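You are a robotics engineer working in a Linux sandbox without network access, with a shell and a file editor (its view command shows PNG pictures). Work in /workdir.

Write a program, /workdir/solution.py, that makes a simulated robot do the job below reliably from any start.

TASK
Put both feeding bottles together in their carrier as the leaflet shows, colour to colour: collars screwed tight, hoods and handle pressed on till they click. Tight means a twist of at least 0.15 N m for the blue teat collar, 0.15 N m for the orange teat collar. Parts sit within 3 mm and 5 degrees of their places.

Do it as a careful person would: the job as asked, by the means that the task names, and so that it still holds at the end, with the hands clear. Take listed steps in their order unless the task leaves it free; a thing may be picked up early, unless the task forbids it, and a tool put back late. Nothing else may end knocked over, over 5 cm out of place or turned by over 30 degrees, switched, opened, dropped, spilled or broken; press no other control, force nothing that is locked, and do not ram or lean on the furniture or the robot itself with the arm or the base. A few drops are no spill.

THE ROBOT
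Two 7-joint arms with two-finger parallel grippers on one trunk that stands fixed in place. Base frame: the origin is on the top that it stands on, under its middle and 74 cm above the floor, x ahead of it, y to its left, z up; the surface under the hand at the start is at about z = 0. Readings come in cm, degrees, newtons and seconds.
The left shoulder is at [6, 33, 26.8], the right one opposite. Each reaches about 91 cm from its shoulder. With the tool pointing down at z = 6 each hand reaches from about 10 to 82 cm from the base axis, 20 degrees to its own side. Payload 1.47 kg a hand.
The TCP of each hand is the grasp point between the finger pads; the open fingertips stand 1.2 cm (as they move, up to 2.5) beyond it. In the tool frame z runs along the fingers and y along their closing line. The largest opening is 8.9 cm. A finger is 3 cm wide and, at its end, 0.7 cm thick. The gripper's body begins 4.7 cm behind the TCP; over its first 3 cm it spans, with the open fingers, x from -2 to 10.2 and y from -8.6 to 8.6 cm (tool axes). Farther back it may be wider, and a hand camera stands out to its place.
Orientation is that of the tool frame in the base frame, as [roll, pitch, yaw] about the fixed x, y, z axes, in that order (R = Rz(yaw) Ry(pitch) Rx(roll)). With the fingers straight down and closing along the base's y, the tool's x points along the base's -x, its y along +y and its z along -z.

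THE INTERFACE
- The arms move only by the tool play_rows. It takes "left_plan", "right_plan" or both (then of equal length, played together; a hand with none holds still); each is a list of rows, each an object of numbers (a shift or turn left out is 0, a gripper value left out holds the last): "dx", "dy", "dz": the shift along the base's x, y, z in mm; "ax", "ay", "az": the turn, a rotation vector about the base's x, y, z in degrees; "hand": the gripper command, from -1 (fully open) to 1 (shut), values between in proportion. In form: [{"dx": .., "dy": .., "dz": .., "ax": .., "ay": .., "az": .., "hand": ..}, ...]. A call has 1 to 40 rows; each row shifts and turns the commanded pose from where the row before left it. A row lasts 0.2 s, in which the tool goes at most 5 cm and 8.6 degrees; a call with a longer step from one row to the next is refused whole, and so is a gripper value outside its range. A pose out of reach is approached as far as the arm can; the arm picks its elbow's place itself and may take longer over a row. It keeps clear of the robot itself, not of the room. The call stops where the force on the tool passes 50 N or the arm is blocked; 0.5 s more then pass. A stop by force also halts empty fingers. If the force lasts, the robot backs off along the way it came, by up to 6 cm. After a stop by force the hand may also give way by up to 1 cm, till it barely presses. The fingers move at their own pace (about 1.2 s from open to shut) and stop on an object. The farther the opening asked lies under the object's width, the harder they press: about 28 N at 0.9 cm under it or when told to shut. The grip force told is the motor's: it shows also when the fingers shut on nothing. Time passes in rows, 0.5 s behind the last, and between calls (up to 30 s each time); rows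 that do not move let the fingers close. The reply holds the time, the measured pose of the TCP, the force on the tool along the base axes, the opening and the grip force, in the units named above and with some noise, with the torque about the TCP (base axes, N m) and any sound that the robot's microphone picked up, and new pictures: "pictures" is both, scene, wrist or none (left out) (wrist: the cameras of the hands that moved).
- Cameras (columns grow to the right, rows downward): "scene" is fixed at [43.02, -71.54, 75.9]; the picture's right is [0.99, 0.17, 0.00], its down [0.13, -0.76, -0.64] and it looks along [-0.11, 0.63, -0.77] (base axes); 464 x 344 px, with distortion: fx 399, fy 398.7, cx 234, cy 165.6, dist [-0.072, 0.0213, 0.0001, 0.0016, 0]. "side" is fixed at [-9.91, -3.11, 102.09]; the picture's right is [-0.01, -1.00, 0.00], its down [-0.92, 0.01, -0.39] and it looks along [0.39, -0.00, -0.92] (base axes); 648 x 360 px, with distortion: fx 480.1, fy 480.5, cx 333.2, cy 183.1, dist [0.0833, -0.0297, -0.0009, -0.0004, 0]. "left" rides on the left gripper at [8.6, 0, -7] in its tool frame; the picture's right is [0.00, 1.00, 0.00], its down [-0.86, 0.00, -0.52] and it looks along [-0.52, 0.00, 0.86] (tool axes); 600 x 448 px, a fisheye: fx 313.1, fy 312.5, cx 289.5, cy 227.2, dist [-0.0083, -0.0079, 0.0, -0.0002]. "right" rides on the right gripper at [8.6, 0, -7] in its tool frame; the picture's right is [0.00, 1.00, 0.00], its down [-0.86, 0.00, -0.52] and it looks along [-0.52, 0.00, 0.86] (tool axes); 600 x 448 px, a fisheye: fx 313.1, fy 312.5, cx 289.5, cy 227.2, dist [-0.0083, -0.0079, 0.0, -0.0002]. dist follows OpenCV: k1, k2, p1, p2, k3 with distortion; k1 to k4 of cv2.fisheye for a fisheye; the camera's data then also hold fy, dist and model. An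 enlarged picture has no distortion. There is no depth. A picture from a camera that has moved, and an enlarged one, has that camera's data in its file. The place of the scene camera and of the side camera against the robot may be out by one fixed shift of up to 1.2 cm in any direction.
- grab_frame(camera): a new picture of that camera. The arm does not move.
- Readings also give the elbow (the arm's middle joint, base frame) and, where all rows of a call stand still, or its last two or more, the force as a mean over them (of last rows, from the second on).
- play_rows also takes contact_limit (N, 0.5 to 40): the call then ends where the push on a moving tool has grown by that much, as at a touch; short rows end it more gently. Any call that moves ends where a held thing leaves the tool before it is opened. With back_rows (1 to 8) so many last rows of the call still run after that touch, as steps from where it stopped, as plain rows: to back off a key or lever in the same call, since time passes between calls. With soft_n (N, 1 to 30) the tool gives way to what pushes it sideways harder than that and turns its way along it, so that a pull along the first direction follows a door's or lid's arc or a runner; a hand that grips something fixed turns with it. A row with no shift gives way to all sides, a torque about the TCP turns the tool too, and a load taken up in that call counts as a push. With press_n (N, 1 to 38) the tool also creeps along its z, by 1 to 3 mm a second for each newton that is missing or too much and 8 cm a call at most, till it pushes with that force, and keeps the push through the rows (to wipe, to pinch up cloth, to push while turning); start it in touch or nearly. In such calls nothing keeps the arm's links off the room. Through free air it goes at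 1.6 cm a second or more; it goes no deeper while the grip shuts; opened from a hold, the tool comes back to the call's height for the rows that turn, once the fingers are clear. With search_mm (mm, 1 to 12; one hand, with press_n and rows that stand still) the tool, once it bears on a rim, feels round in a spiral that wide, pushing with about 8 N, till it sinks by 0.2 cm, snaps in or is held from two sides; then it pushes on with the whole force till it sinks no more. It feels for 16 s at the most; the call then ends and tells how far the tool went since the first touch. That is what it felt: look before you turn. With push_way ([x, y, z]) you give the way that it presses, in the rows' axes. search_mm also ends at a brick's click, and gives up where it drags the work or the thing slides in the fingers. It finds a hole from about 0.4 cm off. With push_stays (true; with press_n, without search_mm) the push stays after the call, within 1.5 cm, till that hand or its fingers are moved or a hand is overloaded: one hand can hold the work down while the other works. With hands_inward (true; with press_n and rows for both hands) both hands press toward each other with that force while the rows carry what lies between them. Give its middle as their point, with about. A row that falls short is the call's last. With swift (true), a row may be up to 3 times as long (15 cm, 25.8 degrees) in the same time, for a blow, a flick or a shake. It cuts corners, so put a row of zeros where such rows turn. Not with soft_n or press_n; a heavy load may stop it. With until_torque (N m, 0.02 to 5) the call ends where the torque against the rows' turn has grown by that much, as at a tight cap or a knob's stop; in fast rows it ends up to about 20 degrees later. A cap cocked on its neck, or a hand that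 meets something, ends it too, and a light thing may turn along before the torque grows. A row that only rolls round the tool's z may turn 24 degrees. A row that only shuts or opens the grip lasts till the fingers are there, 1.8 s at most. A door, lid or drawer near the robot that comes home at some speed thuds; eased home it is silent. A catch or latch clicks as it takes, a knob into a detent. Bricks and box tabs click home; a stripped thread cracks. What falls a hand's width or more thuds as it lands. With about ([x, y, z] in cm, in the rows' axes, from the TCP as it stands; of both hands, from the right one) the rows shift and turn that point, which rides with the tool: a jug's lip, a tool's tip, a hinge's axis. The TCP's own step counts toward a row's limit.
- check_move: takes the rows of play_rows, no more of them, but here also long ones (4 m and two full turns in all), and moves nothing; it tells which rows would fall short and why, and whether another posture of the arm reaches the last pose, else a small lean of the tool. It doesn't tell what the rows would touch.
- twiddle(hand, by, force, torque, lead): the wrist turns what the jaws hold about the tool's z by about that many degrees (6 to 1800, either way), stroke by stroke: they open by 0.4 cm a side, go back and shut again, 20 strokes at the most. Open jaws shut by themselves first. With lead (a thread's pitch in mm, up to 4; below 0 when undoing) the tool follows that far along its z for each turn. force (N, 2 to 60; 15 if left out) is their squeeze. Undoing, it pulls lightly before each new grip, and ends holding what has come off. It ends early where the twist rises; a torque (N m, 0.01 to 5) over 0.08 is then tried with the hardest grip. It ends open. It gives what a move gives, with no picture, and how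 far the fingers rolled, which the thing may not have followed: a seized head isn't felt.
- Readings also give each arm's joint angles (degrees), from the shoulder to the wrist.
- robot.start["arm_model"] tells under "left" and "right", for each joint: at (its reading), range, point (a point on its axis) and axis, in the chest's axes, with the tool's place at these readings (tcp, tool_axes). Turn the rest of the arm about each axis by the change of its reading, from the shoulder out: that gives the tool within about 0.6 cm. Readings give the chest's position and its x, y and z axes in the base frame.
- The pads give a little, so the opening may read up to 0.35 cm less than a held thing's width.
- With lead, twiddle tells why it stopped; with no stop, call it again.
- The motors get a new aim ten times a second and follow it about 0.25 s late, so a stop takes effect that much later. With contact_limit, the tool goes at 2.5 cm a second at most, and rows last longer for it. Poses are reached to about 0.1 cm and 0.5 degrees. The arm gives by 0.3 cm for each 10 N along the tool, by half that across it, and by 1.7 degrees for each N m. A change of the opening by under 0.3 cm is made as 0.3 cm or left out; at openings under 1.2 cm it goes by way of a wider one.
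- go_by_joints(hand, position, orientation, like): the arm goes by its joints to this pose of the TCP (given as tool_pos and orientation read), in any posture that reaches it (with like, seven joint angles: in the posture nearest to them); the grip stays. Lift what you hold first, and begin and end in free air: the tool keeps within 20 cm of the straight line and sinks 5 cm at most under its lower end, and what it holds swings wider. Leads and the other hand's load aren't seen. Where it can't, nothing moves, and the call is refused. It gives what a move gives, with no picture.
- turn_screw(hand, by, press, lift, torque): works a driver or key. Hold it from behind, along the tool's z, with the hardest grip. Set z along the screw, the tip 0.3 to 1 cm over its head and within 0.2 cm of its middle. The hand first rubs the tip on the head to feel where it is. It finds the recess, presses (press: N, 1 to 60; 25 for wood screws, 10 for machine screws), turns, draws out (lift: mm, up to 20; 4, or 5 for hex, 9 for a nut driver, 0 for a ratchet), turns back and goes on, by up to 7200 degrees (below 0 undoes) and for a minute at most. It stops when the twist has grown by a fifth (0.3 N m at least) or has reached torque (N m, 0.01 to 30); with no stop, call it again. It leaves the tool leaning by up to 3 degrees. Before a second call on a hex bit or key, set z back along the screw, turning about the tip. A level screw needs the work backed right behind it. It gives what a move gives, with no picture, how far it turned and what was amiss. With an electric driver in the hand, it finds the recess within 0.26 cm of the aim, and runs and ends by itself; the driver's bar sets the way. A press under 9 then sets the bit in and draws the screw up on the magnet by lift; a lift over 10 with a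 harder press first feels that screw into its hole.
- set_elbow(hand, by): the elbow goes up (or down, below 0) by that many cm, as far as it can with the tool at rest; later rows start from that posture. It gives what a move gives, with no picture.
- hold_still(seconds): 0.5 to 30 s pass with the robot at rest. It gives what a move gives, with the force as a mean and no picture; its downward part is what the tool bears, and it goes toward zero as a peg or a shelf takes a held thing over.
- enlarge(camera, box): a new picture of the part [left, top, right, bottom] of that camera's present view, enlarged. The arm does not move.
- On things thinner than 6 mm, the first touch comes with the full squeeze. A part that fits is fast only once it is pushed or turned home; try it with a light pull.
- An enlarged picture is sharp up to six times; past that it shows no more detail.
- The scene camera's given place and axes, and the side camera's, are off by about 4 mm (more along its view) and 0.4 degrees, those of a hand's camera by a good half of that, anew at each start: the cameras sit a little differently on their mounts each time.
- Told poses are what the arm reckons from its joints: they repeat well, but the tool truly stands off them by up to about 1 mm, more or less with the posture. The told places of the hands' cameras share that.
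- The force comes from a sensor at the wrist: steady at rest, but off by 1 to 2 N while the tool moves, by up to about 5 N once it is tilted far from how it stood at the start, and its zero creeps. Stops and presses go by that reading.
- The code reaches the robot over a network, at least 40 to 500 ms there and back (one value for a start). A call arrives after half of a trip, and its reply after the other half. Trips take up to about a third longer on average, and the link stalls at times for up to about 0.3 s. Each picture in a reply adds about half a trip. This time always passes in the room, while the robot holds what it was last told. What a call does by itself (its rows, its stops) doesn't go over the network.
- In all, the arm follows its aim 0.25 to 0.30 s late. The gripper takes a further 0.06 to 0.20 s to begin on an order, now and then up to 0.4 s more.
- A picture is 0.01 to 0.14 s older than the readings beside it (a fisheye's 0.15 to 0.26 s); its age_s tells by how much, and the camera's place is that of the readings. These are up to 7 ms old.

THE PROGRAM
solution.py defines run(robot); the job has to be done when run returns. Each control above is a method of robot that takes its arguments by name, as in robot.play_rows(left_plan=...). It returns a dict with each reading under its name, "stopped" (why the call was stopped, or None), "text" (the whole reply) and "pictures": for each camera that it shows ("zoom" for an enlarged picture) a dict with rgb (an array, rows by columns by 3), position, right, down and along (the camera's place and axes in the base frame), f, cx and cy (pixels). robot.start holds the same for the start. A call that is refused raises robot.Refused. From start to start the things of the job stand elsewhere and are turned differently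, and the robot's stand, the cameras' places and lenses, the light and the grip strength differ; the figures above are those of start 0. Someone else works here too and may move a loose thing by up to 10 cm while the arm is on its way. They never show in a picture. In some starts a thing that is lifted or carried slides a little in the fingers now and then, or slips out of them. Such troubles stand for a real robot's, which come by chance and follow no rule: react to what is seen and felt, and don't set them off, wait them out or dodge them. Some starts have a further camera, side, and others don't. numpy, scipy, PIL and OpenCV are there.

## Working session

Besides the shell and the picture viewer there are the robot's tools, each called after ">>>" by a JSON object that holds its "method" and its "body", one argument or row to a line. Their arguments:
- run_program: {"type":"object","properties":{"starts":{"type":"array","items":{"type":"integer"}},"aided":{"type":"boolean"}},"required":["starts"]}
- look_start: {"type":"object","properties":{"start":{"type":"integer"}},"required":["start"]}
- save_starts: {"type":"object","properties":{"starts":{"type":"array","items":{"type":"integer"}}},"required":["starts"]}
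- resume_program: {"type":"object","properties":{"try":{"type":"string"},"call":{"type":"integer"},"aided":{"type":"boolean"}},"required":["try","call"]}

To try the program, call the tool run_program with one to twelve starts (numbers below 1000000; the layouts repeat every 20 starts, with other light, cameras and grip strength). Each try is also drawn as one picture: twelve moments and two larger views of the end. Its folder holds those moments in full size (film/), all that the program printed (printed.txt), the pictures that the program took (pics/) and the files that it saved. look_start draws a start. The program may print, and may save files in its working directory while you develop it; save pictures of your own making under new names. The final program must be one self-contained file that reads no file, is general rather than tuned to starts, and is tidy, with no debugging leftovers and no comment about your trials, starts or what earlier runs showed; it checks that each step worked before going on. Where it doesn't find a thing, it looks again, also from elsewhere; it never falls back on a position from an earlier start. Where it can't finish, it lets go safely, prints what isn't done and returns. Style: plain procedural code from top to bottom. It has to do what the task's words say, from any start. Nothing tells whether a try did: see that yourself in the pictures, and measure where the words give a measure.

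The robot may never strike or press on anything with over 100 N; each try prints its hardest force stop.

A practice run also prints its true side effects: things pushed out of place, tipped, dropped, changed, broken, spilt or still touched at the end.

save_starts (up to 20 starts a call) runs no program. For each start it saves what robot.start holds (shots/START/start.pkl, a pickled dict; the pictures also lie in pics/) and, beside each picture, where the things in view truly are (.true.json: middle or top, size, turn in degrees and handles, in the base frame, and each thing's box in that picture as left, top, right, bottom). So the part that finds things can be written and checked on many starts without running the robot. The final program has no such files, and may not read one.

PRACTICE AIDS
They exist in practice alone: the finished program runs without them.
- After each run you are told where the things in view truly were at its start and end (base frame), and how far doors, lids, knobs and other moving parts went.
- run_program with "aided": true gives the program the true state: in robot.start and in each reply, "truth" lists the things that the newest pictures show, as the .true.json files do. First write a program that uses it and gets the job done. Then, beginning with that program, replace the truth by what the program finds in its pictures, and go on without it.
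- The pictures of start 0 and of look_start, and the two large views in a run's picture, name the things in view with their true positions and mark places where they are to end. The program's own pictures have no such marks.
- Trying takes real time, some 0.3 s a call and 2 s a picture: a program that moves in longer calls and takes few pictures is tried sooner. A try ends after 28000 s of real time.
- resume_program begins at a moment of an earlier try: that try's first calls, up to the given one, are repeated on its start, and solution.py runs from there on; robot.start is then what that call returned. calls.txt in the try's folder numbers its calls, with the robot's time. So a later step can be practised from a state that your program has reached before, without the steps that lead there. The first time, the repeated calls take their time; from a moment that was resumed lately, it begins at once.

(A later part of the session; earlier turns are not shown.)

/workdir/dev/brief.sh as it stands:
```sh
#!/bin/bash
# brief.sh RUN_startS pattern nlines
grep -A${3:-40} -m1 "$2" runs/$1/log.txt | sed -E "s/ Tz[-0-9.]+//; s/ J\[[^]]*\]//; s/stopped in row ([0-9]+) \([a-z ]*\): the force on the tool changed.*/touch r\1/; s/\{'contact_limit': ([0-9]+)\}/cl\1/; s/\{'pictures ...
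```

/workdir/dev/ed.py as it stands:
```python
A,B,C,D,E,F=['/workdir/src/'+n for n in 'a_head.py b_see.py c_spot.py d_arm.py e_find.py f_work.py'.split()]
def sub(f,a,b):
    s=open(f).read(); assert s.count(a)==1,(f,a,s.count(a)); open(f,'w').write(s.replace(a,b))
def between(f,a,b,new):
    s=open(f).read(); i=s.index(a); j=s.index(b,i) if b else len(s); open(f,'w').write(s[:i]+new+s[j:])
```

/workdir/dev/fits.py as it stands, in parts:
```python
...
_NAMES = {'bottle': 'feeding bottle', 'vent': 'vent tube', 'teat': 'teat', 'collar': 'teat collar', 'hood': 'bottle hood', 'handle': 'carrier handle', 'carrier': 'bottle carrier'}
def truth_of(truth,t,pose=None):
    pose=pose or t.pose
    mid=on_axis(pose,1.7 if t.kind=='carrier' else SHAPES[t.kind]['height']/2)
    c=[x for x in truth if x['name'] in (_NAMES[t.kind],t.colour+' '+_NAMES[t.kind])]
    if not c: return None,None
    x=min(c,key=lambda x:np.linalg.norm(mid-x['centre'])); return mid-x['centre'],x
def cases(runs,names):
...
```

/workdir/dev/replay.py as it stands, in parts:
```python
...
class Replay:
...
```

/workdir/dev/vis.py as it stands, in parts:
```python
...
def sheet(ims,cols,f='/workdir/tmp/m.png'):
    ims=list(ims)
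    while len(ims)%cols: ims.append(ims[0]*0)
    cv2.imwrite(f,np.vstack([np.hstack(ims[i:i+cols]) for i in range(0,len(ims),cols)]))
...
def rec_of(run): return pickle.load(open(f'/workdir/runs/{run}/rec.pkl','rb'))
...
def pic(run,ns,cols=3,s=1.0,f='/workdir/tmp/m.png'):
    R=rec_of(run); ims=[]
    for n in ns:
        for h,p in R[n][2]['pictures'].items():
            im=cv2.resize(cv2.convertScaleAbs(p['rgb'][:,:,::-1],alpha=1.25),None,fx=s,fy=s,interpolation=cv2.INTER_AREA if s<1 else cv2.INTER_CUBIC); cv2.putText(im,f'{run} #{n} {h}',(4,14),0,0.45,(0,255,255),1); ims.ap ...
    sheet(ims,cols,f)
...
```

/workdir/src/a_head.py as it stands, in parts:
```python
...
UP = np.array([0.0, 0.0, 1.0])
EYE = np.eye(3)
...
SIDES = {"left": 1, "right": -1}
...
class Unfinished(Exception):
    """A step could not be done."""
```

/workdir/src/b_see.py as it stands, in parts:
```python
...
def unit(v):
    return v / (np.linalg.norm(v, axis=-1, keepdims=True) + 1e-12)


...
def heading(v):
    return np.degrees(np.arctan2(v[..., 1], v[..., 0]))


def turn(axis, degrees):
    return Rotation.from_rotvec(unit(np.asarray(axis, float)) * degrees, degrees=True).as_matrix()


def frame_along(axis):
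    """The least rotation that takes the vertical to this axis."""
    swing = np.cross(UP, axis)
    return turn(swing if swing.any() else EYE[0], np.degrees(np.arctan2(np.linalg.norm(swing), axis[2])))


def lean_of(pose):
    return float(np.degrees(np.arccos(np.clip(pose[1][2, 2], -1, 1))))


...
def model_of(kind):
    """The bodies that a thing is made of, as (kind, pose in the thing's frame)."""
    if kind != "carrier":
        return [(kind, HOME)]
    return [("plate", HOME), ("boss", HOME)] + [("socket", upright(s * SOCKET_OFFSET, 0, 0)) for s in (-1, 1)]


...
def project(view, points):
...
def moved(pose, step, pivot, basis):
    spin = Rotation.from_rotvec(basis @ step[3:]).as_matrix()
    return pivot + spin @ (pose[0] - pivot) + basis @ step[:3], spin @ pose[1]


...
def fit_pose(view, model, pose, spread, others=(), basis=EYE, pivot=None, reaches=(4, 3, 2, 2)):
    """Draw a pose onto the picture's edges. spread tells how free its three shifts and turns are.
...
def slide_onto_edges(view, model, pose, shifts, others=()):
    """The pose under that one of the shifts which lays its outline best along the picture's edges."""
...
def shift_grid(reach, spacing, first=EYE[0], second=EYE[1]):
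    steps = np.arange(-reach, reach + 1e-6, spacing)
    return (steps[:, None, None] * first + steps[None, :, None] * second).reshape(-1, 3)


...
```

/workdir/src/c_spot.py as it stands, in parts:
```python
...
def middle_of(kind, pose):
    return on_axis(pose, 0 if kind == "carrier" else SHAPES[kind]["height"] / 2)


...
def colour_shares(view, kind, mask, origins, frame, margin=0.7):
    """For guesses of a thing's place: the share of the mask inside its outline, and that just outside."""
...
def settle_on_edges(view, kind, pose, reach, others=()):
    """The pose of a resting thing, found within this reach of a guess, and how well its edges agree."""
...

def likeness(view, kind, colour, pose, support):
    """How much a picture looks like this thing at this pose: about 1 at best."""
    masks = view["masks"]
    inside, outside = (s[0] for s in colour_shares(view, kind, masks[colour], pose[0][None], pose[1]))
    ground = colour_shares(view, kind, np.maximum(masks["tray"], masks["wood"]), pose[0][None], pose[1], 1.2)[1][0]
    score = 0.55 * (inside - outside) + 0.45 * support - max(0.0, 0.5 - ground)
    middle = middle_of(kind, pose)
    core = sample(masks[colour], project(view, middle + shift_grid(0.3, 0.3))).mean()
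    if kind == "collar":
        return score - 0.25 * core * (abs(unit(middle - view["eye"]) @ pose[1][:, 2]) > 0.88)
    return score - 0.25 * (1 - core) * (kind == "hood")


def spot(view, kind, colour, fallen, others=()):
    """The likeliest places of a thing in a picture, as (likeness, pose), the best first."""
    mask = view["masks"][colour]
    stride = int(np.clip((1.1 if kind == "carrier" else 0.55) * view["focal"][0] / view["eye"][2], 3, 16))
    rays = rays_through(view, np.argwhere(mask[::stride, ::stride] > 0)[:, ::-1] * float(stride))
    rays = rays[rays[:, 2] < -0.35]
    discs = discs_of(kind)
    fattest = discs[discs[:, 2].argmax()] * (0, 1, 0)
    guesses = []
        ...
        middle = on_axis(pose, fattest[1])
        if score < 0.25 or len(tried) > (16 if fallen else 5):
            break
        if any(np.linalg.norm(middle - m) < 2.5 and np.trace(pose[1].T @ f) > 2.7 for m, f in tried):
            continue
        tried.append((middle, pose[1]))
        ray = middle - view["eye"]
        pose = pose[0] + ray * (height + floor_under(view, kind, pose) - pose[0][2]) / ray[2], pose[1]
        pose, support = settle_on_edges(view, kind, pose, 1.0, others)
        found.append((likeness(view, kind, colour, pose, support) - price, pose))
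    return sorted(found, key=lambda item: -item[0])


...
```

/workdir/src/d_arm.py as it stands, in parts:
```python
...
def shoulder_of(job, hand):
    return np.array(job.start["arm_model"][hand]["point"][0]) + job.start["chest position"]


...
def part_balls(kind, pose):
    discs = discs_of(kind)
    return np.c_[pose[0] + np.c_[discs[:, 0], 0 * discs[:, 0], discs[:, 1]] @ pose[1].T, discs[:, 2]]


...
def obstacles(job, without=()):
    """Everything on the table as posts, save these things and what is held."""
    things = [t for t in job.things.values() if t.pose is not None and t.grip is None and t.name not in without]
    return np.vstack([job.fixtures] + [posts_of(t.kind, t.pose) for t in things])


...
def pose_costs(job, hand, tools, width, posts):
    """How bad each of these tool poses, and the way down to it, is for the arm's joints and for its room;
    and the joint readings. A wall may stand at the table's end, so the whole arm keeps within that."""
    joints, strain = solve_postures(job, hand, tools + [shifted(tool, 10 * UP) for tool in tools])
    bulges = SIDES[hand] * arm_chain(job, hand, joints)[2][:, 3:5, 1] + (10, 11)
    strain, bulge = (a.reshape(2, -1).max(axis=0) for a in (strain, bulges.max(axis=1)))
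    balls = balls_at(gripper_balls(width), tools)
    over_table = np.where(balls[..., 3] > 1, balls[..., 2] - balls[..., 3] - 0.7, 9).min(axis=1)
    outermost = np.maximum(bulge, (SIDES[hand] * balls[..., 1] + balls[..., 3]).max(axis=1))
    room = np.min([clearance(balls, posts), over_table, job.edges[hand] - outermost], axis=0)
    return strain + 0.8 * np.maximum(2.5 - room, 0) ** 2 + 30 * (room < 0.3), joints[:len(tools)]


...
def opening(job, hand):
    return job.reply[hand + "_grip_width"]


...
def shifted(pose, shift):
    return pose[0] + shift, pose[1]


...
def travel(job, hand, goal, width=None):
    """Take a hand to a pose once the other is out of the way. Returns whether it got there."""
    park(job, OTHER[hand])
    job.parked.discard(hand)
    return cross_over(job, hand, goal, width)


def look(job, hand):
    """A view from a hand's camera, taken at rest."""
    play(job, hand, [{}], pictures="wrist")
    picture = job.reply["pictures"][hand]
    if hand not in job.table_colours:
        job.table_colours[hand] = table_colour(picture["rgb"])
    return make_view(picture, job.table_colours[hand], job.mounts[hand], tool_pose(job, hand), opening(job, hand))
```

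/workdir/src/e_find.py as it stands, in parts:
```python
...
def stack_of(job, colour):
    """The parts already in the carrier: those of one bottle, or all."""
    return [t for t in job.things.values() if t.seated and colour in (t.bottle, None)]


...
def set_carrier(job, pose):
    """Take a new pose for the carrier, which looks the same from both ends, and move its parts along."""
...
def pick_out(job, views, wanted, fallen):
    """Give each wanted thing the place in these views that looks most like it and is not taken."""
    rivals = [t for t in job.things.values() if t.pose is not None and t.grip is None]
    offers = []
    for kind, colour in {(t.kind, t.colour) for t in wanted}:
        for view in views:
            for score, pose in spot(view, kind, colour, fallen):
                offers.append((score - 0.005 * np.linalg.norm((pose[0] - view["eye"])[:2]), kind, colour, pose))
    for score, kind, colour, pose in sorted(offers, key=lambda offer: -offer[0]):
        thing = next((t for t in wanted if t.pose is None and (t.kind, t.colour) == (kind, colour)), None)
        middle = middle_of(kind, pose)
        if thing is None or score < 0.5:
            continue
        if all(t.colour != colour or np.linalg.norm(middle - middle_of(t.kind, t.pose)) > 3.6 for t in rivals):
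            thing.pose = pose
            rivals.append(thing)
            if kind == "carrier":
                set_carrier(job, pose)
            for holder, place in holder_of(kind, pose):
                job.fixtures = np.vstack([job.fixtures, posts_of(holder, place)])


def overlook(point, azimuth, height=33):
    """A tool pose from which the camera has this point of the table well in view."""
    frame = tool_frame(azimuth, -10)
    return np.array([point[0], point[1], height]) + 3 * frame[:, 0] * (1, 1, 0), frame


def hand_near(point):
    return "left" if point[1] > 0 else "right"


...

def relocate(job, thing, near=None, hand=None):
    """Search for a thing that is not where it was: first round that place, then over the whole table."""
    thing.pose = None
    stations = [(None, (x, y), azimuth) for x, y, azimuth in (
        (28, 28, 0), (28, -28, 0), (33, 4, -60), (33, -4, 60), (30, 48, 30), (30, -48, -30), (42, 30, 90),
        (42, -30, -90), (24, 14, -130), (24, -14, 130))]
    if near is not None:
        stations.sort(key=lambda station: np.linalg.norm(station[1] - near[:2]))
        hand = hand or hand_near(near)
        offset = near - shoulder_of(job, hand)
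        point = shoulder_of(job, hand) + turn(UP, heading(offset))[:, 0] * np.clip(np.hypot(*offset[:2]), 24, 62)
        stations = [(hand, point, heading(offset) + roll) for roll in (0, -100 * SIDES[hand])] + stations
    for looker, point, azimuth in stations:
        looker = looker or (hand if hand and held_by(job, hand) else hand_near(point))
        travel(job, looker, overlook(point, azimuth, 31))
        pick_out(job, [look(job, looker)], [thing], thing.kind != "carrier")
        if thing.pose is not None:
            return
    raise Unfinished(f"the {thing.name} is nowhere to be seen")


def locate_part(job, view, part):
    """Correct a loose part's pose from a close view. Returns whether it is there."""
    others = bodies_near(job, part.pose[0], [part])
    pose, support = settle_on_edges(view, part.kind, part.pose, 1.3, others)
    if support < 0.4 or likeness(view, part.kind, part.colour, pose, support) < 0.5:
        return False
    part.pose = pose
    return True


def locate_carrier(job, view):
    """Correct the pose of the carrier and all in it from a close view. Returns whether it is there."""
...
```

```bash
cd /workdir; dev/brief.sh 022_start49 "^DROP C orange teat" 60 150 | grep -v " J  p\| n[0-9]*  p"; dev/brief.sh 022_start46 "^DROP E blue hood" 16 150;  python3 - <<'E'
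import sys; sys.path.insert(0,'dev')
from vis import *
def firsts(run,pat,k):
    import re
    L=open(f'/workdir/runs/{run}/log.txt').read().split(pat)[1]
    return [int(m) for m in re.findall(r"#(\d+) t\d+ [lr] n1 \{'pictures': 'wrist'",L)][:k]
ims=[]
for run,pat,k in (('022_start49','DROP C orange teat',3),('022_start46','DROP E blue hood',2),('022_start55','DROP C orange collar',1)):
    R=rec_of(run)
    for n in firsts(run,pat,k):
        for h,p in R[n][2]['pictures'].items():
            im=cv2.resize(p['rgb'][:,:,::-1],None,fx=0.8,fy=0.8,interpolation=cv2.INTER_AREA); cv2.putText(im,f'{run} #{n} {h}',(4,14),0,0.45,(0,255,255),1); ims.append(im)
sheet(ims,3)
E
grep -h "locate_stack(\(blue\|orange\)) -> 0" runs/021_start*/log.txt | awk '{print substr($4,1,3)}' | sort | uniq -c
```

```text
DROP C orange teat [35. -9. 21.] [('teat',[24.7,10.5,13.4],0),('teat',[42.0,-21.3,3.2],0)]
<< put_in(right orange teat) -> False 
>> relocate(orange teat [34.98 -8.92 21.48] right)
  #167 r n1 PIC p[37.21,-7.05,30.99] o[-10.0,39.7] F[0.1,0.6,-0.6] w4.20/0  
  #169 r n1 PIC p[32.78,-7.01,31.03] o[-10.1,139.5] F[0.1,0.4,-0.4] w4.20/0  
>> fetch(orange teat)
 = choose_grasp(orange teat) -> (right,140,0) 
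  #173 r n1 PIC p[42.42,-21.93,9.04] o[0.2,139.9] F[-0.3,0.2,0.1] w5.01/0  
 = locate_part(orange teat) -> False ERR teat 0.41 -0.61 -1.15 tilt 0/0
>> relocate(orange teat [ 42.41 -21.91   0.  ] right)
  #176 r n1 PIC p[45.26,-21.06,31.04] o[-10.1,17.0] F[-0.0,0.6,-0.4] w5.01/0  
>> fetch(orange teat)
 = choose_grasp(orange teat) -> (right,310,0) 
  #179 r n1 PIC p[41.72,-21.42,9.11] o[0.1,-50.0] F[-0.1,0.2,-0.0] w5.01/0  
 = locate_part(orange teat) -> False ERR teat -0.22 -0.18 -1.15 tilt 0/0
>> relocate(orange teat [ 41.78 -21.48   0.  ] right)
  #182 r n1 PIC p[44.57,-20.62,31.01] o[-9.9,17.8] F[0.1,0.6,-0.4] w5.01/0  
>> fetch(orange teat)
 = choose_grasp(orange teat) -> (right,310,0) 
  #185 r n1 PIC p[41.69,-21.49,9.16] o[-0.4,-49.6] F[-0.0,0.3,-0.1] w5.01/0  
 = locate_part(orange teat) -> False ERR teat -0.21 -0.20 -1.15 tilt 0/0
>> relocate(orange teat [ 41.79 -21.5    0.  ] right)
  #188 r n1 PIC p[44.59,-20.62,30.99] o[-10.1,17.7] F[0.1,0.7,-0.4] w5.01/0  
>> fetch(orange teat)
 = choose_grasp(orange teat) -> (right,310,0) 
  #191 r n1 PIC p[41.77,-21.49,9.14] o[0.2,-49.9] F[-0.1,0.3,-0.1] w5.01/0  
 = locate_part(orange teat) -> False ERR teat -0.21 -0.17 -1.15 tilt 0/0
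>> relocate(orange teat [ 41.79 -21.47   0.  ] right)
  #194 r n1 PIC p[44.61,-20.57,31.03] o[-10.0,17.6] F[0.0,0.7,-0.3] w5.01/0  
>> fetch(orange teat)
 = choose_grasp(orange teat) -> (right,310,0) 
  #197 r n1 PIC p[41.76,-21.51,9.1] o[-0.1,-49.9] F[-0.1,0.5,0.1] w5.01/0  
 = locate_part(orange teat) -> False ERR teat -0.22 -0.18 -1.15 tilt 0/0
>> relocate(orange teat [ 41.78 -21.48   0.  ] right)
  #200 r n1 PIC p[44.61,-20.58,30.99] o[-10.1,17.8] F[0.2,0.6,-0.4] w5.01/0  
>> fetch(orange teat)
DROP E blue hood [28.  6. 21.] [('blue bottle hood',[28.5,5.2,14.2],16)]
<< put_in(left blue hood) -> False 
  #341 l n2  p[27.57,5.59,20.92] o[15.6,59.6] F[-0.0,-0.0,0.1] w6.16/0  
  #342 l n3  p[27.52,5.61,26.85] o[15.6,59.6] F[-0.2,-0.5,0.2] w6.16/0  
  #343 l J  p[30.05,10.72,24.99] o[14.9,63.7] F[-0.3,-0.4,0.1] w6.16/0  
  #344 l n1 PIC p[30.06,10.7,24.95] o[15.1,63.7] F[-0.1,-0.3,-0.0] w6.16/0  
 = locate_carrier() -> True ERR carrier 0.19 -0.02 -0.00 tilt 0/0
 = locate_stack(blue) -> 0.84 ERR bottle 0.07 -0.11 0.00 tilt 0/0
 = measure_seat(blue hood) -> (False,<[27.42  5.31 11.6 ] l1.0 h0>,0.28) ERR hood -1.13 0.11 -0.15 tilt 0/16
>> relocate(blue hood [27.57  5.59 20.92] left)
  #345 l J  p[29.35,3.22,31.04] o[-10.1,-52.0] F[-0.2,0.2,-0.2] w6.16/0  
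  #346 l n1 PIC p[29.35,3.24,31.03] o[-10.1,-51.8] F[-0.2,0.1,0.1] w6.16/0  
  #347 l J  p[25.0,4.18,30.98] o[-10.1,-151.8] F[0.1,-0.2,-0.1] w6.16/0  
  #348 l n1 PIC p[25.0,4.19,31.0] o[-10.1,-151.7] F[0.1,-0.2,0.1] w6.16/0  
  #349 l J  p[34.47,1.39,31.0] o[-9.8,-59.9] F[-0.1,0.0,0.3] w6.16/0  
  #350 l n1 PIC p[34.47,1.4,31.0] o[-9.8,-60.0] F[-0.2,0.0,0.2] w6.16/0  
  #351 l J  p[22.11,11.71,31.02] o[-9.9,-130.1] F[-0.3,-0.3,0.1] w6.16/0  
      9 0.5
     43 0.6
    127 0.7
    145 0.8
     12 0.9
```

View /workdir/tmp/m.png

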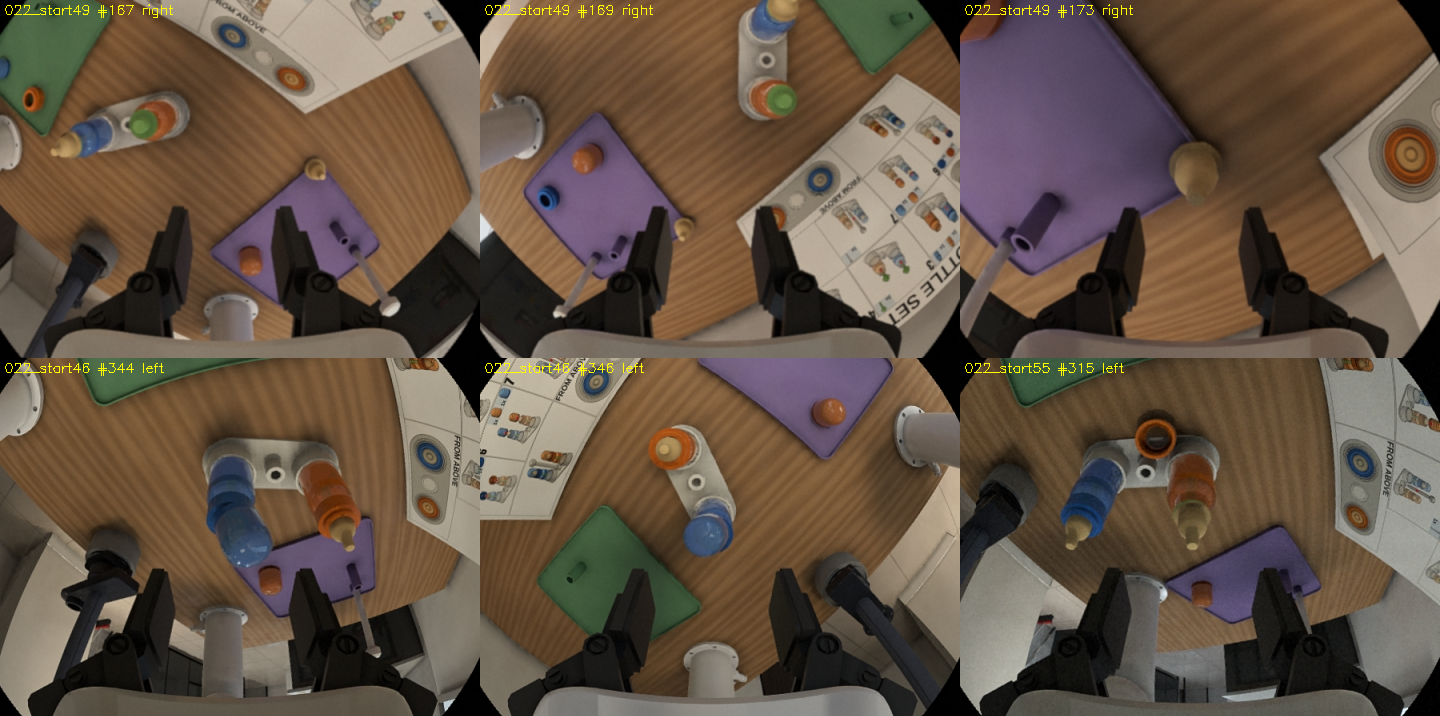

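```bash
cd /workdir; cat dev/replay.py tmp/dump.py dev/fits.py; grep -B22 "^DROP E blue hood" runs/022_start46/log.txt | grep "^ =" | cut -c1-150
```

```text
"""Replay a recorded try offline; hooks may watch calls. Stops when the program asks for something else."""
import sys,glob,pickle; sys.path.insert(0,'/workdir/dev')
import numpy as np
class Diverged(Exception): pass
class Replay:
    class Refused(Exception): pass
    def __init__(s,run):
        s.R=pickle.load(open(f'/workdir/runs/{run}/rec.pkl','rb')); s.start=s.R[0][2]; s.n=0
    def __getattr__(s,name):
        def call(**k):
            s.n+=1
            if s.n>=len(s.R) or s.R[s.n][0]!=name or set(s.R[s.n][1])!=set(k): raise Diverged(s.n)
            r=s.R[s.n][2]
            if isinstance(r,str): raise s.Refused(r)
            return r
        return call
# replay with the program that made the run, and save the inputs of every close-range fit
import sys,copy,pickle; sys.path.insert(0,'/workdir/dev')
from replay import *
prog,run_=sys.argv[1:3]
G={'_OFFLINE':1}; exec(compile(open(prog).read(),prog,'exec'),G)
out=[]; rb=Replay(run_)
def hook(name):
    f=G[name]
    def g(job,view,*a):
        r=rb.R[rb.n][2]; hand=[h for h in r['pictures'] if h in('left','right')][0]
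        out.append(dict(f=name,n=rb.n,hand=hand,mount=job.mounts[hand],ref=job.table_colours[hand],things=copy.deepcopy(job.things),blue_end=job.blue_end,arg=[getattr(x,'name',x) for x in a]))
        return f(job,view,*a)
    G[name]=g
for n in 'locate_part locate_carrier locate_stack measure_grip measure_seat'.split(): hook(n)
try: G['run'](rb)
except Diverged as e: print('diverged',e,len(rb.R))
pickle.dump(out,open(f'/workdir/runs/{run_}/fits.pkl','wb')); print(run_,len(out))
from vis import *
import copy
_NAMES = {'bottle': 'feeding bottle', 'vent': 'vent tube', 'teat': 'teat', 'collar': 'teat collar', 'hood': 'bottle hood', 'handle': 'carrier handle', 'carrier': 'bottle carrier'}
def truth_of(truth,t,pose=None):
    pose=pose or t.pose
    mid=on_axis(pose,1.7 if t.kind=='carrier' else SHAPES[t.kind]['height']/2)
    c=[x for x in truth if x['name'] in (_NAMES[t.kind],t.colour+' '+_NAMES[t.kind])]
    if not c: return None,None
    x=min(c,key=lambda x:np.linalg.norm(mid-x['centre'])); return mid-x['centre'],x
def cases(runs,names):
    for run in runs:
        R=rec_of(run)
        for c in pickle.load(open(f'/workdir/runs/{run}/fits.pkl','rb')):
            if c['f'] not in names: continue
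            r=R[c['n']][2]; h=c['hand']; p=r['pictures'][h]
            v=make_view(p,c['ref'],c['mount'],tool_of(r,h),r[h+'_grip_width']); v.update(p=p,hand=h,n=c['n'],truth=r.get('truth'),run=run)
            job=new_job(SimpleNamespace(start=R[0][2])); fresh=job.things
            job.things=c['things']; job.blue_end=c['blue_end']; job.reply=r
            for k,t in job.things.items():
                for a,b in vars(fresh[k]).items():
                    if not hasattr(t,a): setattr(t,a,b)
            yield c,job,v
R18=[f'018_start{s}' for s in (0,2,3,4,5,6)]
 = measure_grip(blue hood) -> (0.35,0.80) ERR hood -0.04 -0.13 -0.21 tilt 1/0
 = locate_carrier() -> True ERR carrier 0.19 0.03 -0.00 tilt 0/0
 = locate_stack(blue) -> 0.82 ERR bottle 0.07 -0.08 0.00 tilt 0/0
 = measure_grip(blue hood) -> (0.14,0.89) ERR hood -0.01 -0.11 -0.18 tilt 0/1
 = locate_carrier() -> True ERR carrier 0.18 0.00 -0.00 tilt 0/0
 = locate_stack(blue) -> 0.84 ERR bottle 0.07 -0.09 0.00 tilt 0/0
```

```bash
cd /workdir; cat > dev/dump.py <<'E'
# replay with the program that made the run, and save the job's state at every look
import sys,copy,pickle,inspect; sys.path.insert(0,'/workdir/dev')
from replay import *
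for run_ in sys.argv[1:]:
    prog=f'/workdir/runs/{run_}/solution.py'
    G={'_OFFLINE':1}; exec(compile(open(prog).read(),prog,'exec'),G)
    out=[]; rb=Replay(run_); f=G['look']
    def g(job,hand):
        v=f(job,hand); fr=inspect.currentframe().f_back; name=fr.f_code.co_name
        if name=='face_carrier': fr=fr.f_back
        t=fr.f_locals.get('part') or fr.f_locals.get('thing')
        out.append(dict(f=name,n=rb.n,hand=hand,mount=job.mounts[hand],ref=job.table_colours[hand],things=copy.deepcopy(job.things),blue_end=job.blue_end,arg=[getattr(t,'name',None)],fixtures=job.fixtures,edges=job.edges))
        return v
    G['look']=g
    try: G['run'](rb)
    except Diverged as e: print('diverged',e,len(rb.R))
    pickle.dump(out,open(f'/workdir/runs/{run_}/fits.pkl','wb')); print(run_,len(out))
E
sed -i "s/job.things=c\['things'\];/job.fixtures=c.get('fixtures',job.fixtures); job.edges=c.get('edges',job.edges); job.things=c['things'];/" dev/fits.py
export OMP_NUM_THREADS=1; (python3 dev/dump.py 022_start{40,42,43,44,45,46} 021_start{18,33} > tmp/d1.txt 2>&1 &); timeout 560 python3 dev/dump.py 022_start{41,47,48,49,53,55} 021_start{19,21} 2>&1 | tail; sleep 5; cat tmp/d1.txt
```

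```text
022_start47 89
Stopped: the blue collar could not be put in its place. Not done: blue collar, orange collar, blue hood, orange hood, handle.
022_start48 92
Stopped: the orange teat could not be put in its place. Not done: orange teat, blue collar, orange collar, blue hood, orange hood, handle.
022_start49 62
022_start53 74
Stopped: the orange collar lies where it cannot be taken. Not done: orange collar, blue hood, orange hood, handle.
022_start55 73
021_start19 74
021_start21 74
022_start40 78
Stopped: the blue hood lies where it cannot be taken. Not done: blue hood, orange hood, handle.
022_start42 72
Stopped: the blue collar lies where it cannot be taken. Not done: blue collar, orange collar, blue hood, orange hood, handle.
022_start43 47
Stopped: the orange collar lies where it cannot be taken. Not done: orange collar, blue hood, orange hood, handle.
022_start44 59
Stopped: the carrier is nowhere to be seen. Not done: orange teat, blue collar, orange collar, blue hood, orange hood, handle.
022_start45 55
Stopped: the blue hood is nowhere to be seen. Not done: blue hood, orange hood, handle.
022_start46 83
021_start18 74
Stopped: the orange collar is not tight. Not done: orange collar, blue hood, orange hood, handle.
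021_start33 55
```

```bash
cd /workdir; cp -r src old/src022; cat > tmp/ed31.py <<'E'
import sys; sys.path.insert(0,'dev')
from ed import *
sub(D,"30 * (room < 0.3), joints","60 * np.maximum(0.4 - room, 0), joints")
sub(C,'''def likeness(view''','''def settle_askew(view, kind, pose, others):
    """The pose of a part that rests raised or tilted near a guess, and how well its edges agree."""
    middle, model = middle_of(kind, pose), model_of(kind)
    sight = unit(view["eye"] - middle)
    across = frame_along(sight).T[:2]
    fits = []
    for nearer in (0, 1.2):
        for tilt in [0 * UP] + [np.radians(16) * turn(UP, way)[0] for way in range(0, 360, 60)]:
            guess = moved(pose, np.r_[nearer * sight, tilt], middle, EYE)
            guess = slide_onto_edges(view, model, guess, shift_grid(1.6, 0.1, *across), others)[0]
            fits.append(fit_pose(view, model, guess, [0.6] * 3 + [6] * 3, others, pivot=middle_of(kind, guess)))
    return max(fits, key=lambda fit: fit[1])


def likeness(view''')
sub(C,'''def spot(view, kind, colour, fallen, others=()):''','''def without_known(view, colour, things):
    """The view with these things blotted out of a colour's mask."""
    mask = view["masks"][colour].copy()
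    for thing in things:
        for ball in part_balls(thing.kind, thing.pose):
            size = view["focal"][0] * (ball[3] + 0.25) / np.linalg.norm(ball[:3] - view["eye"])
            cv2.circle(mask, project(view, ball[:3]).round().astype(int), int(size), 0, -1)
    return dict(view, masks={**view["masks"], colour: mask})


def spot(view, kind, colour, fallen):''')
sub(C,"pose, support = settle_on_edges(view, kind, pose, 1.0, others)","pose, support = settle_on_edges(view, kind, pose, 1.0)")
sub(E,'''            for score, pose in spot(view, kind, colour, fallen):''','''            view = without_known(view, colour, [t for t in rivals if t.colour == colour])
            for score, pose in spot(view, kind, colour, fallen):''')
between(E,"def relocate","def locate_part",'''def find_loaded_carrier(job, view, was):
    """Look for the carrier with bottles in it round its old pose, by the colours of all of them."""
    carrier, shifts, guesses = job.things["carrier"], shift_grid(12, 0.6), []
    things = [carrier] + [t for t in stack_of(job, None) if t.kind in ("bottle", "hood")]
    for yaw in range(-24, 25, 8):
        set_carrier(job, (was[0], turn(UP, yaw) @ was[1]))
        shares = [colour_shares(view, t.kind, view["masks"][t.colour], t.pose[0] + shifts, t.pose[1]) for t in things]
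        scores = sum(inside - outside for inside, outside in shares)
        guesses.append((scores.max(), shifted(carrier.pose, shifts[scores.argmax()])))
    for _, pose in sorted(guesses, key=lambda guess: -guess[0])[:3]:
        set_carrier(job, pose)
        if locate_carrier(job, view):
            return
    set_carrier(job, was)
    carrier.pose = None


def relocate(job, thing, near=None):
    """Search for a thing that is not where it was: first round that place, then over the whole table."""
    was, thing.pose = thing.pose, None
    stations = [((x, side * y), side * azimuth) for side in (1, -1)
                for x, y, azimuth in ((28, 28, 0), (33, 4, -60), (30, 48, 30), (42, 30, 90), (24, 14, -130))]
    if near is not None:
        stations.sort(key=lambda station: np.linalg.norm(station[0] - near[:2]))
        shoulder = shoulder_of(job, hand_near(near))
        offset = (near - shoulder)[:2]
        point = shoulder[:2] + unit(offset) * np.clip(np.linalg.norm(offset), 24, 55)
        stations = [(point, heading(offset) + roll) for roll in (0, -100 * SIDES[hand_near(near)])] + stations
    for point, azimuth in stations:
        hand, tool = hand_near(point), overlook(point, azimuth, 31)
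        if pose_costs(job, hand, [tool], opening(job, hand), obstacles(job))[0][0] > 25:
            continue
        travel(job, hand, tool)
        if thing.kind == "carrier" and stack_of(job, None):
            find_loaded_carrier(job, look(job, hand), was)
        else:
            pick_out(job, [look(job, hand)], [thing], thing.kind != "carrier")
        if thing.pose is not None:
            return
    raise Unfinished(f"the {thing.name} is nowhere to be seen")


''')
E
python3 tmp/ed31.py
cat > tmp/t31.py <<'E'
import sys; sys.path.insert(0,'/workdir/dev')
from fits import *
RUNS=sys.argv[1:]
for c,job,v in cases(RUNS,['relocate']):
    t=job.things[c['arg'][0]]
    if t.kind=='carrier': continue
    t0=time.time(); t.pose=None; pick_out(job,[v],[t],True)
    tr=[(x['centre'],x['tilt']) for x in v['truth'] if x['name'] in (_NAMES[t.kind],t.colour+' '+_NAMES[t.kind]) and x['centre'][2]<8] if 0 else None
    if t.pose is None: print(v['run'],c['n'],t.name,'none'); continue
    e,x=truth_of(v['truth'],t); print(v['run'],c['n'],t.name,e,'%.0f'%lean_of(t.pose),x and x['tilt'],'%.1fs'%(time.time()-t0))
E
export OMP_NUM_THREADS=1; (python3 tmp/t31.py 022_start{40,42,43,44,45,46} 021_start{18,33} > tmp/d1.txt 2>&1 &); timeout 560 python3 tmp/t31.py 022_start{47,48,49,53,55} 021_start{19,21} 2>&1 | cut -c5-; sleep 5; cat tmp/d1.txt | cut -c5-
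```

```text
start47 94 blue vent [ 0.02 -0.06  0.03] 79 79 0.2s
start47 123 blue teat [-0.11 -0.03 -0.05] 0 0 0.3s
start47 139 blue teat [-0.01  0.02 -0.05] 0 0 0.3s
start47 199 blue collar [ 0.37 -0.24 -0.  ] 0 0 0.2s
start47 346 blue hood [0.   0.07 0.06] 90 91 0.2s
start48 7 handle none
start48 9 orange bottle none
start48 12 orange bottle none
start48 15 orange bottle none
start48 18 orange bottle [-0.17  0.14  0.  ] 0 0 0.3s
start48 53 blue bottle [0.14 0.06 0.02] 90 90 0.4s
start48 116 orange vent [-0. -0. -0.] 0 0 0.2s
start48 193 orange teat [0.   0.14 0.06] 109 108 0.2s
start48 201 orange teat none
start48 207 orange teat [-0.01 -0.08  0.06] 109 108 0.3s
start48 230 orange teat [-0.08  0.07  0.06] 109 108 0.3s
start48 293 blue collar none
start48 295 blue collar none
start48 298 blue collar [-8.65 -9.3  -0.72] 90 51 0.3s
start48 305 blue collar [-8.4  -8.94 -0.72] 90 51 0.4s
start48 311 blue collar [-8.52 -9.03 -0.72] 90 51 0.5s
start48 317 blue collar [-8.56 -8.92 -0.72] 90 51 0.4s
start48 323 blue collar [-8.51 -8.97 -0.72] 90 51 0.4s
start48 329 blue collar [-8.5  -8.96 -0.72] 90 51 0.3s
start48 335 blue collar [-8.54 -8.96 -0.72] 90 51 0.3s
start48 341 blue collar [-8.7  -8.75 -0.72] 90 51 0.4s
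start48 347 blue collar [-8.62 -8.91 -0.72] 90 51 0.3s
start48 353 blue collar [-8.8  -8.79 -0.72] 90 51 0.3s
start49 75 orange vent [0.17 0.32 0.7 ] 0 0 0.2s
start49 129 blue teat [-0.07  0.04 -0.05] 0 0 0.4s
start49 167 orange teat none
start49 169 orange teat [ 0.41 -0.61 -1.15] 0 0 0.4s
start49 176 orange teat [-0.22 -0.18 -1.15] 0 0 0.3s
start49 182 orange teat [-0.21 -0.2  -1.15] 0 0 0.3s
start49 188 orange teat [-0.21 -0.17 -1.15] 0 0 0.3s
start49 194 orange teat [-0.22 -0.18 -1.15] 0 0 0.3s
start49 200 orange teat [-0.22 -0.2  -1.15] 0 0 0.3s
start49 206 orange teat [-0.2  -0.17 -1.15] 0 0 0.3s
start49 212 orange teat [-0.21 -0.21 -1.15] 0 0 0.3s
start49 218 orange teat [-0.22 -0.2  -1.15] 0 0 0.3s
start49 224 orange teat [-0.23 -0.18 -1.15] 0 0 0.3s
start53 220 orange collar [-0.17  0.05 -0.  ] 0 0 0.3s
start55 38 blue bottle [-0.05  0.04  0.02] 90 90 0.4s
start55 109 blue vent [-0.03 -0.    0.03] 79 79 0.2s
start55 136 blue teat [-0.07  0.06 -0.05] 0 0 0.4s
start55 151 blue teat [-0.08  0.08 -0.05] 0 0 0.4s
start55 190 orange teat [-0.01 -0.01 -0.05] 0 0 0.2s
start55 227 blue collar [-0.02 -0.   -0.  ] 0 0 0.3s
start55 317 orange collar [-0.09  0.83  0.68] 90 164 0.4s
start55 325 orange collar [-0.03  0.09 -0.5 ] 0 164 0.3s
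start55 331 orange collar [-0.3   0.19 -0.5 ] 0 164 0.3s
start55 333 orange collar [ 0.2   0.24 -0.5 ] 180 164 0.3s
start19 277 blue hood [ 0.02 -0.02  0.05] 0 0 0.2s
start21 67 orange vent [-0.01 -0.    0.  ] 0 0 0.1s
start40 121 orange teat [ 0.04 -0.04 -0.05] 0 0 0.3s
start40 318 orange hood [-0.04  0.    0.06] 90 91 0.2s
start42 77 orange vent [0.23 0.06 0.3 ] 0 0 0.2s
start42 111 blue vent [ 0.03 -0.08  0.03] 79 79 0.2s
start42 135 blue teat [ 0.13 -0.12 -0.05] 0 0 0.3s
start42 174 orange teat [ 0.15 -0.07  0.06] 109 108 0.3s
start42 347 blue hood [ 0.03 -0.05  0.05] 180 180 0.2s
start43 60 orange bottle [ 0.01 -0.01  0.02] 90 90 0.5s
start43 95 orange vent [-0.04 -0.01 -0.  ] 0 0 0.2s
start43 191 blue collar [ 0.01 -0.01 -0.  ] 180 180 0.2s
start43 193 blue collar none
start43 195 blue collar [-0.05 -0.02 -0.  ] 180 180 0.3s
start44 57 orange bottle [-0.18 -0.1   0.02] 90 90 0.4s
start44 92 orange vent [-0.09 -0.06  0.03] 79 79 0.2s
start44 146 blue teat [ 0.09  0.   -0.05] 0 0 0.3s
start44 270 orange collar [ 0.03 -0.06  0.  ] 180 180 0.3s
start45 111 blue teat [ 0.06 -0.03 -0.05] 0 0 0.3s
start45 149 orange teat [-0.07  0.    0.06] 109 108 0.2s
start46 38 blue bottle [0.11 0.   0.  ] 0 0 0.5s
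start46 74 orange bottle [-0.04 -0.09 -0.48] 90 84 0.4s
start46 111 orange vent [0.11 0.08 0.03] 79 79 0.2s
start46 346 blue hood none
start46 348 blue hood none
start46 350 blue hood none
start46 352 blue hood none
start46 355 blue hood none
start46 357 blue hood none
start46 360 blue hood none
start46 362 blue hood none
start46 365 blue hood none
start46 367 blue hood none
start46 370 blue hood none
start46 373 blue hood none
start18 210 orange collar [ 0.01 -0.04 -0.  ] 0 0 0.2s
start18 212 orange collar [ 0.   -0.08 -0.  ] 0 0 0.2s
start33 124 orange teat [-0.1   0.05 -0.05] 0 0 0.4s
```

```bash
cd /workdir; grep -h -E "locate_part.*False" runs/02[12]_start*/log.txt | awk '{ if ($7*$7+$8*$8 < 1 && $9*$9<0.1) print $2,$3,$7,$8,$9,$11}' | sort | cut -c1-90; python3 - <<'E'
import sys; sys.path.insert(0,'dev')
from vis import *
R=rec_of('022_start48')
ns=[i for i in range(1,20) if isinstance(R[i][2],dict) and R[i][2].get('pictures')]
print(ns); pic('022_start48',ns[1:7],3,0.8)
E
sed -n 1,24p runs/022_start48/log.txt | cut -c1-110
```

```text
locate_part(blue collar) collar 0.01 -0.06 tilt
locate_part(blue collar) collar 0.02 -0.03 tilt
locate_part(orange teat) teat -0.20 -0.17 tilt
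locate_part(orange teat) teat -0.21 -0.17 tilt
locate_part(orange teat) teat -0.21 -0.20 tilt
locate_part(orange teat) teat -0.21 -0.21 tilt
locate_part(orange teat) teat -0.22 -0.18 tilt
locate_part(orange teat) teat -0.22 -0.18 tilt
locate_part(orange teat) teat -0.22 -0.20 tilt
locate_part(orange teat) teat -0.22 -0.20 tilt
locate_part(orange teat) teat 0.01 -0.08 tilt
locate_part(orange teat) teat 0.04 -0.16 tilt
locate_part(orange vent) vent -0.07 0.00 tilt
locate_part(orange vent) vent 0.00 0.16 tilt
[3, 4, 7, 9, 12, 15, 18]
>> survey()
  #1 t4 r go_by_joints n0  p[30.92, -28.04, 34.95] o[-10.0, -0.1] F[0.0, 0.2, 0.2] Tz0.00 w8.88/0 J[12, -52, 0
  #2 t7 l go_by_joints n0  p[30.93, 28.01, 34.99] o[-9.9, -0.3] F[-0.2, 0.3, 0.1] Tz-0.01 w8.88/0 J[12, -52, 0
  #3 t8 l n1 {'pictures': 'wrist'} p[30.95, 28.02, 35.0] o[-9.9, -0.2] F[-0.2, 0.3, 0.1] Tz-0.01 w8.88/0 J[12,
  #4 t9 r n1 {'pictures': 'wrist'} p[30.94, -28.01, 34.97] o[-9.9, 0.0] F[0.1, 0.2, 0.1] Tz0.00 w8.88/0 J[12, 
>> relocate(handle)
  #5 t13 r go_by_joints n0  p[32.99, -46.03, 31.95] o[0.0, 0.1] F[-0.1, 0.4, 0.0] Tz0.00 w8.88/0 J[-25, -35, 0
  #6 t14 l go_by_joints n0  p[30.98, 28.02, 31.03] o[-9.9, -0.1] F[-0.2, 0.4, 0.2] Tz-0.01 w8.88/0 J[12, -54, 
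  #7 t15 l n1 {'pictures': 'wrist'} p[30.97, 28.02, 31.04] o[-9.9, -0.2] F[-0.3, 0.4, 0.2] Tz-0.01 w8.88/0 J[1
>> relocate(orange bottle)
  #8 t17 l go_by_joints n0  p[30.97, 28.02, 31.04] o[-9.9, -0.2] F[-0.3, 0.5, 0.1] Tz-0.01 w8.88/0 J[12, -54, 
  #9 t18 l n1 {'pictures': 'wrist'} p[30.97, 28.02, 31.04] o[-9.9, -0.2] F[-0.2, 0.4, 0.2] Tz0.00 w8.88/0 J[12
  #10 t20 l go_by_joints n0  p[32.96, 45.98, 32.03] o[0.0, -0.2] F[-0.1, 0.1, -0.1] Tz0.01 w8.88/0 J[-25, -35,
  #11 t21 r go_by_joints n0  p[30.94, -27.98, 31.06] o[-10.2, 0.0] F[0.0, 0.3, 0.2] Tz-0.01 w8.88/0 J[12, -54,
  #12 t22 r n1 {'pictures': 'wrist'} p[30.93, -28.01, 31.01] o[-10.1, 0.1] F[-0.1, 0.1, -0.0] Tz0.00 w8.88/0 J
  #13 t24 r go_by_joints n0  p[32.99, -46.03, 32.04] o[0.1, 0.0] F[0.0, 0.1, -0.2] Tz0.00 w8.88/0 J[-25, -35, 
  #14 t27 l go_by_joints n0  p[34.46, 1.41, 31.01] o[-9.8, -60.0] F[0.2, 0.9, 0.0] Tz0.00 w8.88/0 J[45, -18, 1
  #15 t28 l n1 {'pictures': 'wrist'} p[34.5, 1.43, 30.99] o[-9.8, -59.9] F[0.2, 0.9, -0.1] Tz-0.01 w8.88/0 J[4
  #16 t30 l go_by_joints n0  p[32.94, 46.06, 32.03] o[-0.1, -0.1] F[0.1, 0.1, -0.3] Tz0.01 w8.88/0 J[-25, -35,
  #17 t33 r go_by_joints n0  p[34.53, -1.51, 30.99] o[-10.0, 59.9] F[-0.1, -0.4, -0.4] Tz0.01 w8.88/0 J[45, -1
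  #18 t35 r n1 {'pictures': 'wrist'} p[34.47, -1.4, 30.98] o[-10.0, 59.9] F[-0.0, -0.4, -0.4] Tz0.01 w8.88/0 J
>> calibrate(right)
  #19 t38 r go_by_joints n0  p[27.7, 9.8, 22.99] o[0.0, -22.0] F[0.1, 0.3, -0.2] Tz0.00 w8.88/0 J[53, 2, 10, 1
  #20 t39 r n2  p[27.79, 9.9, 21.97] o[0.0, -21.8] F[-0.2, 0.0, 0.1] Tz0.01 w8.88/0 J[53, 2, 10, 115, 0, 62, 8
```

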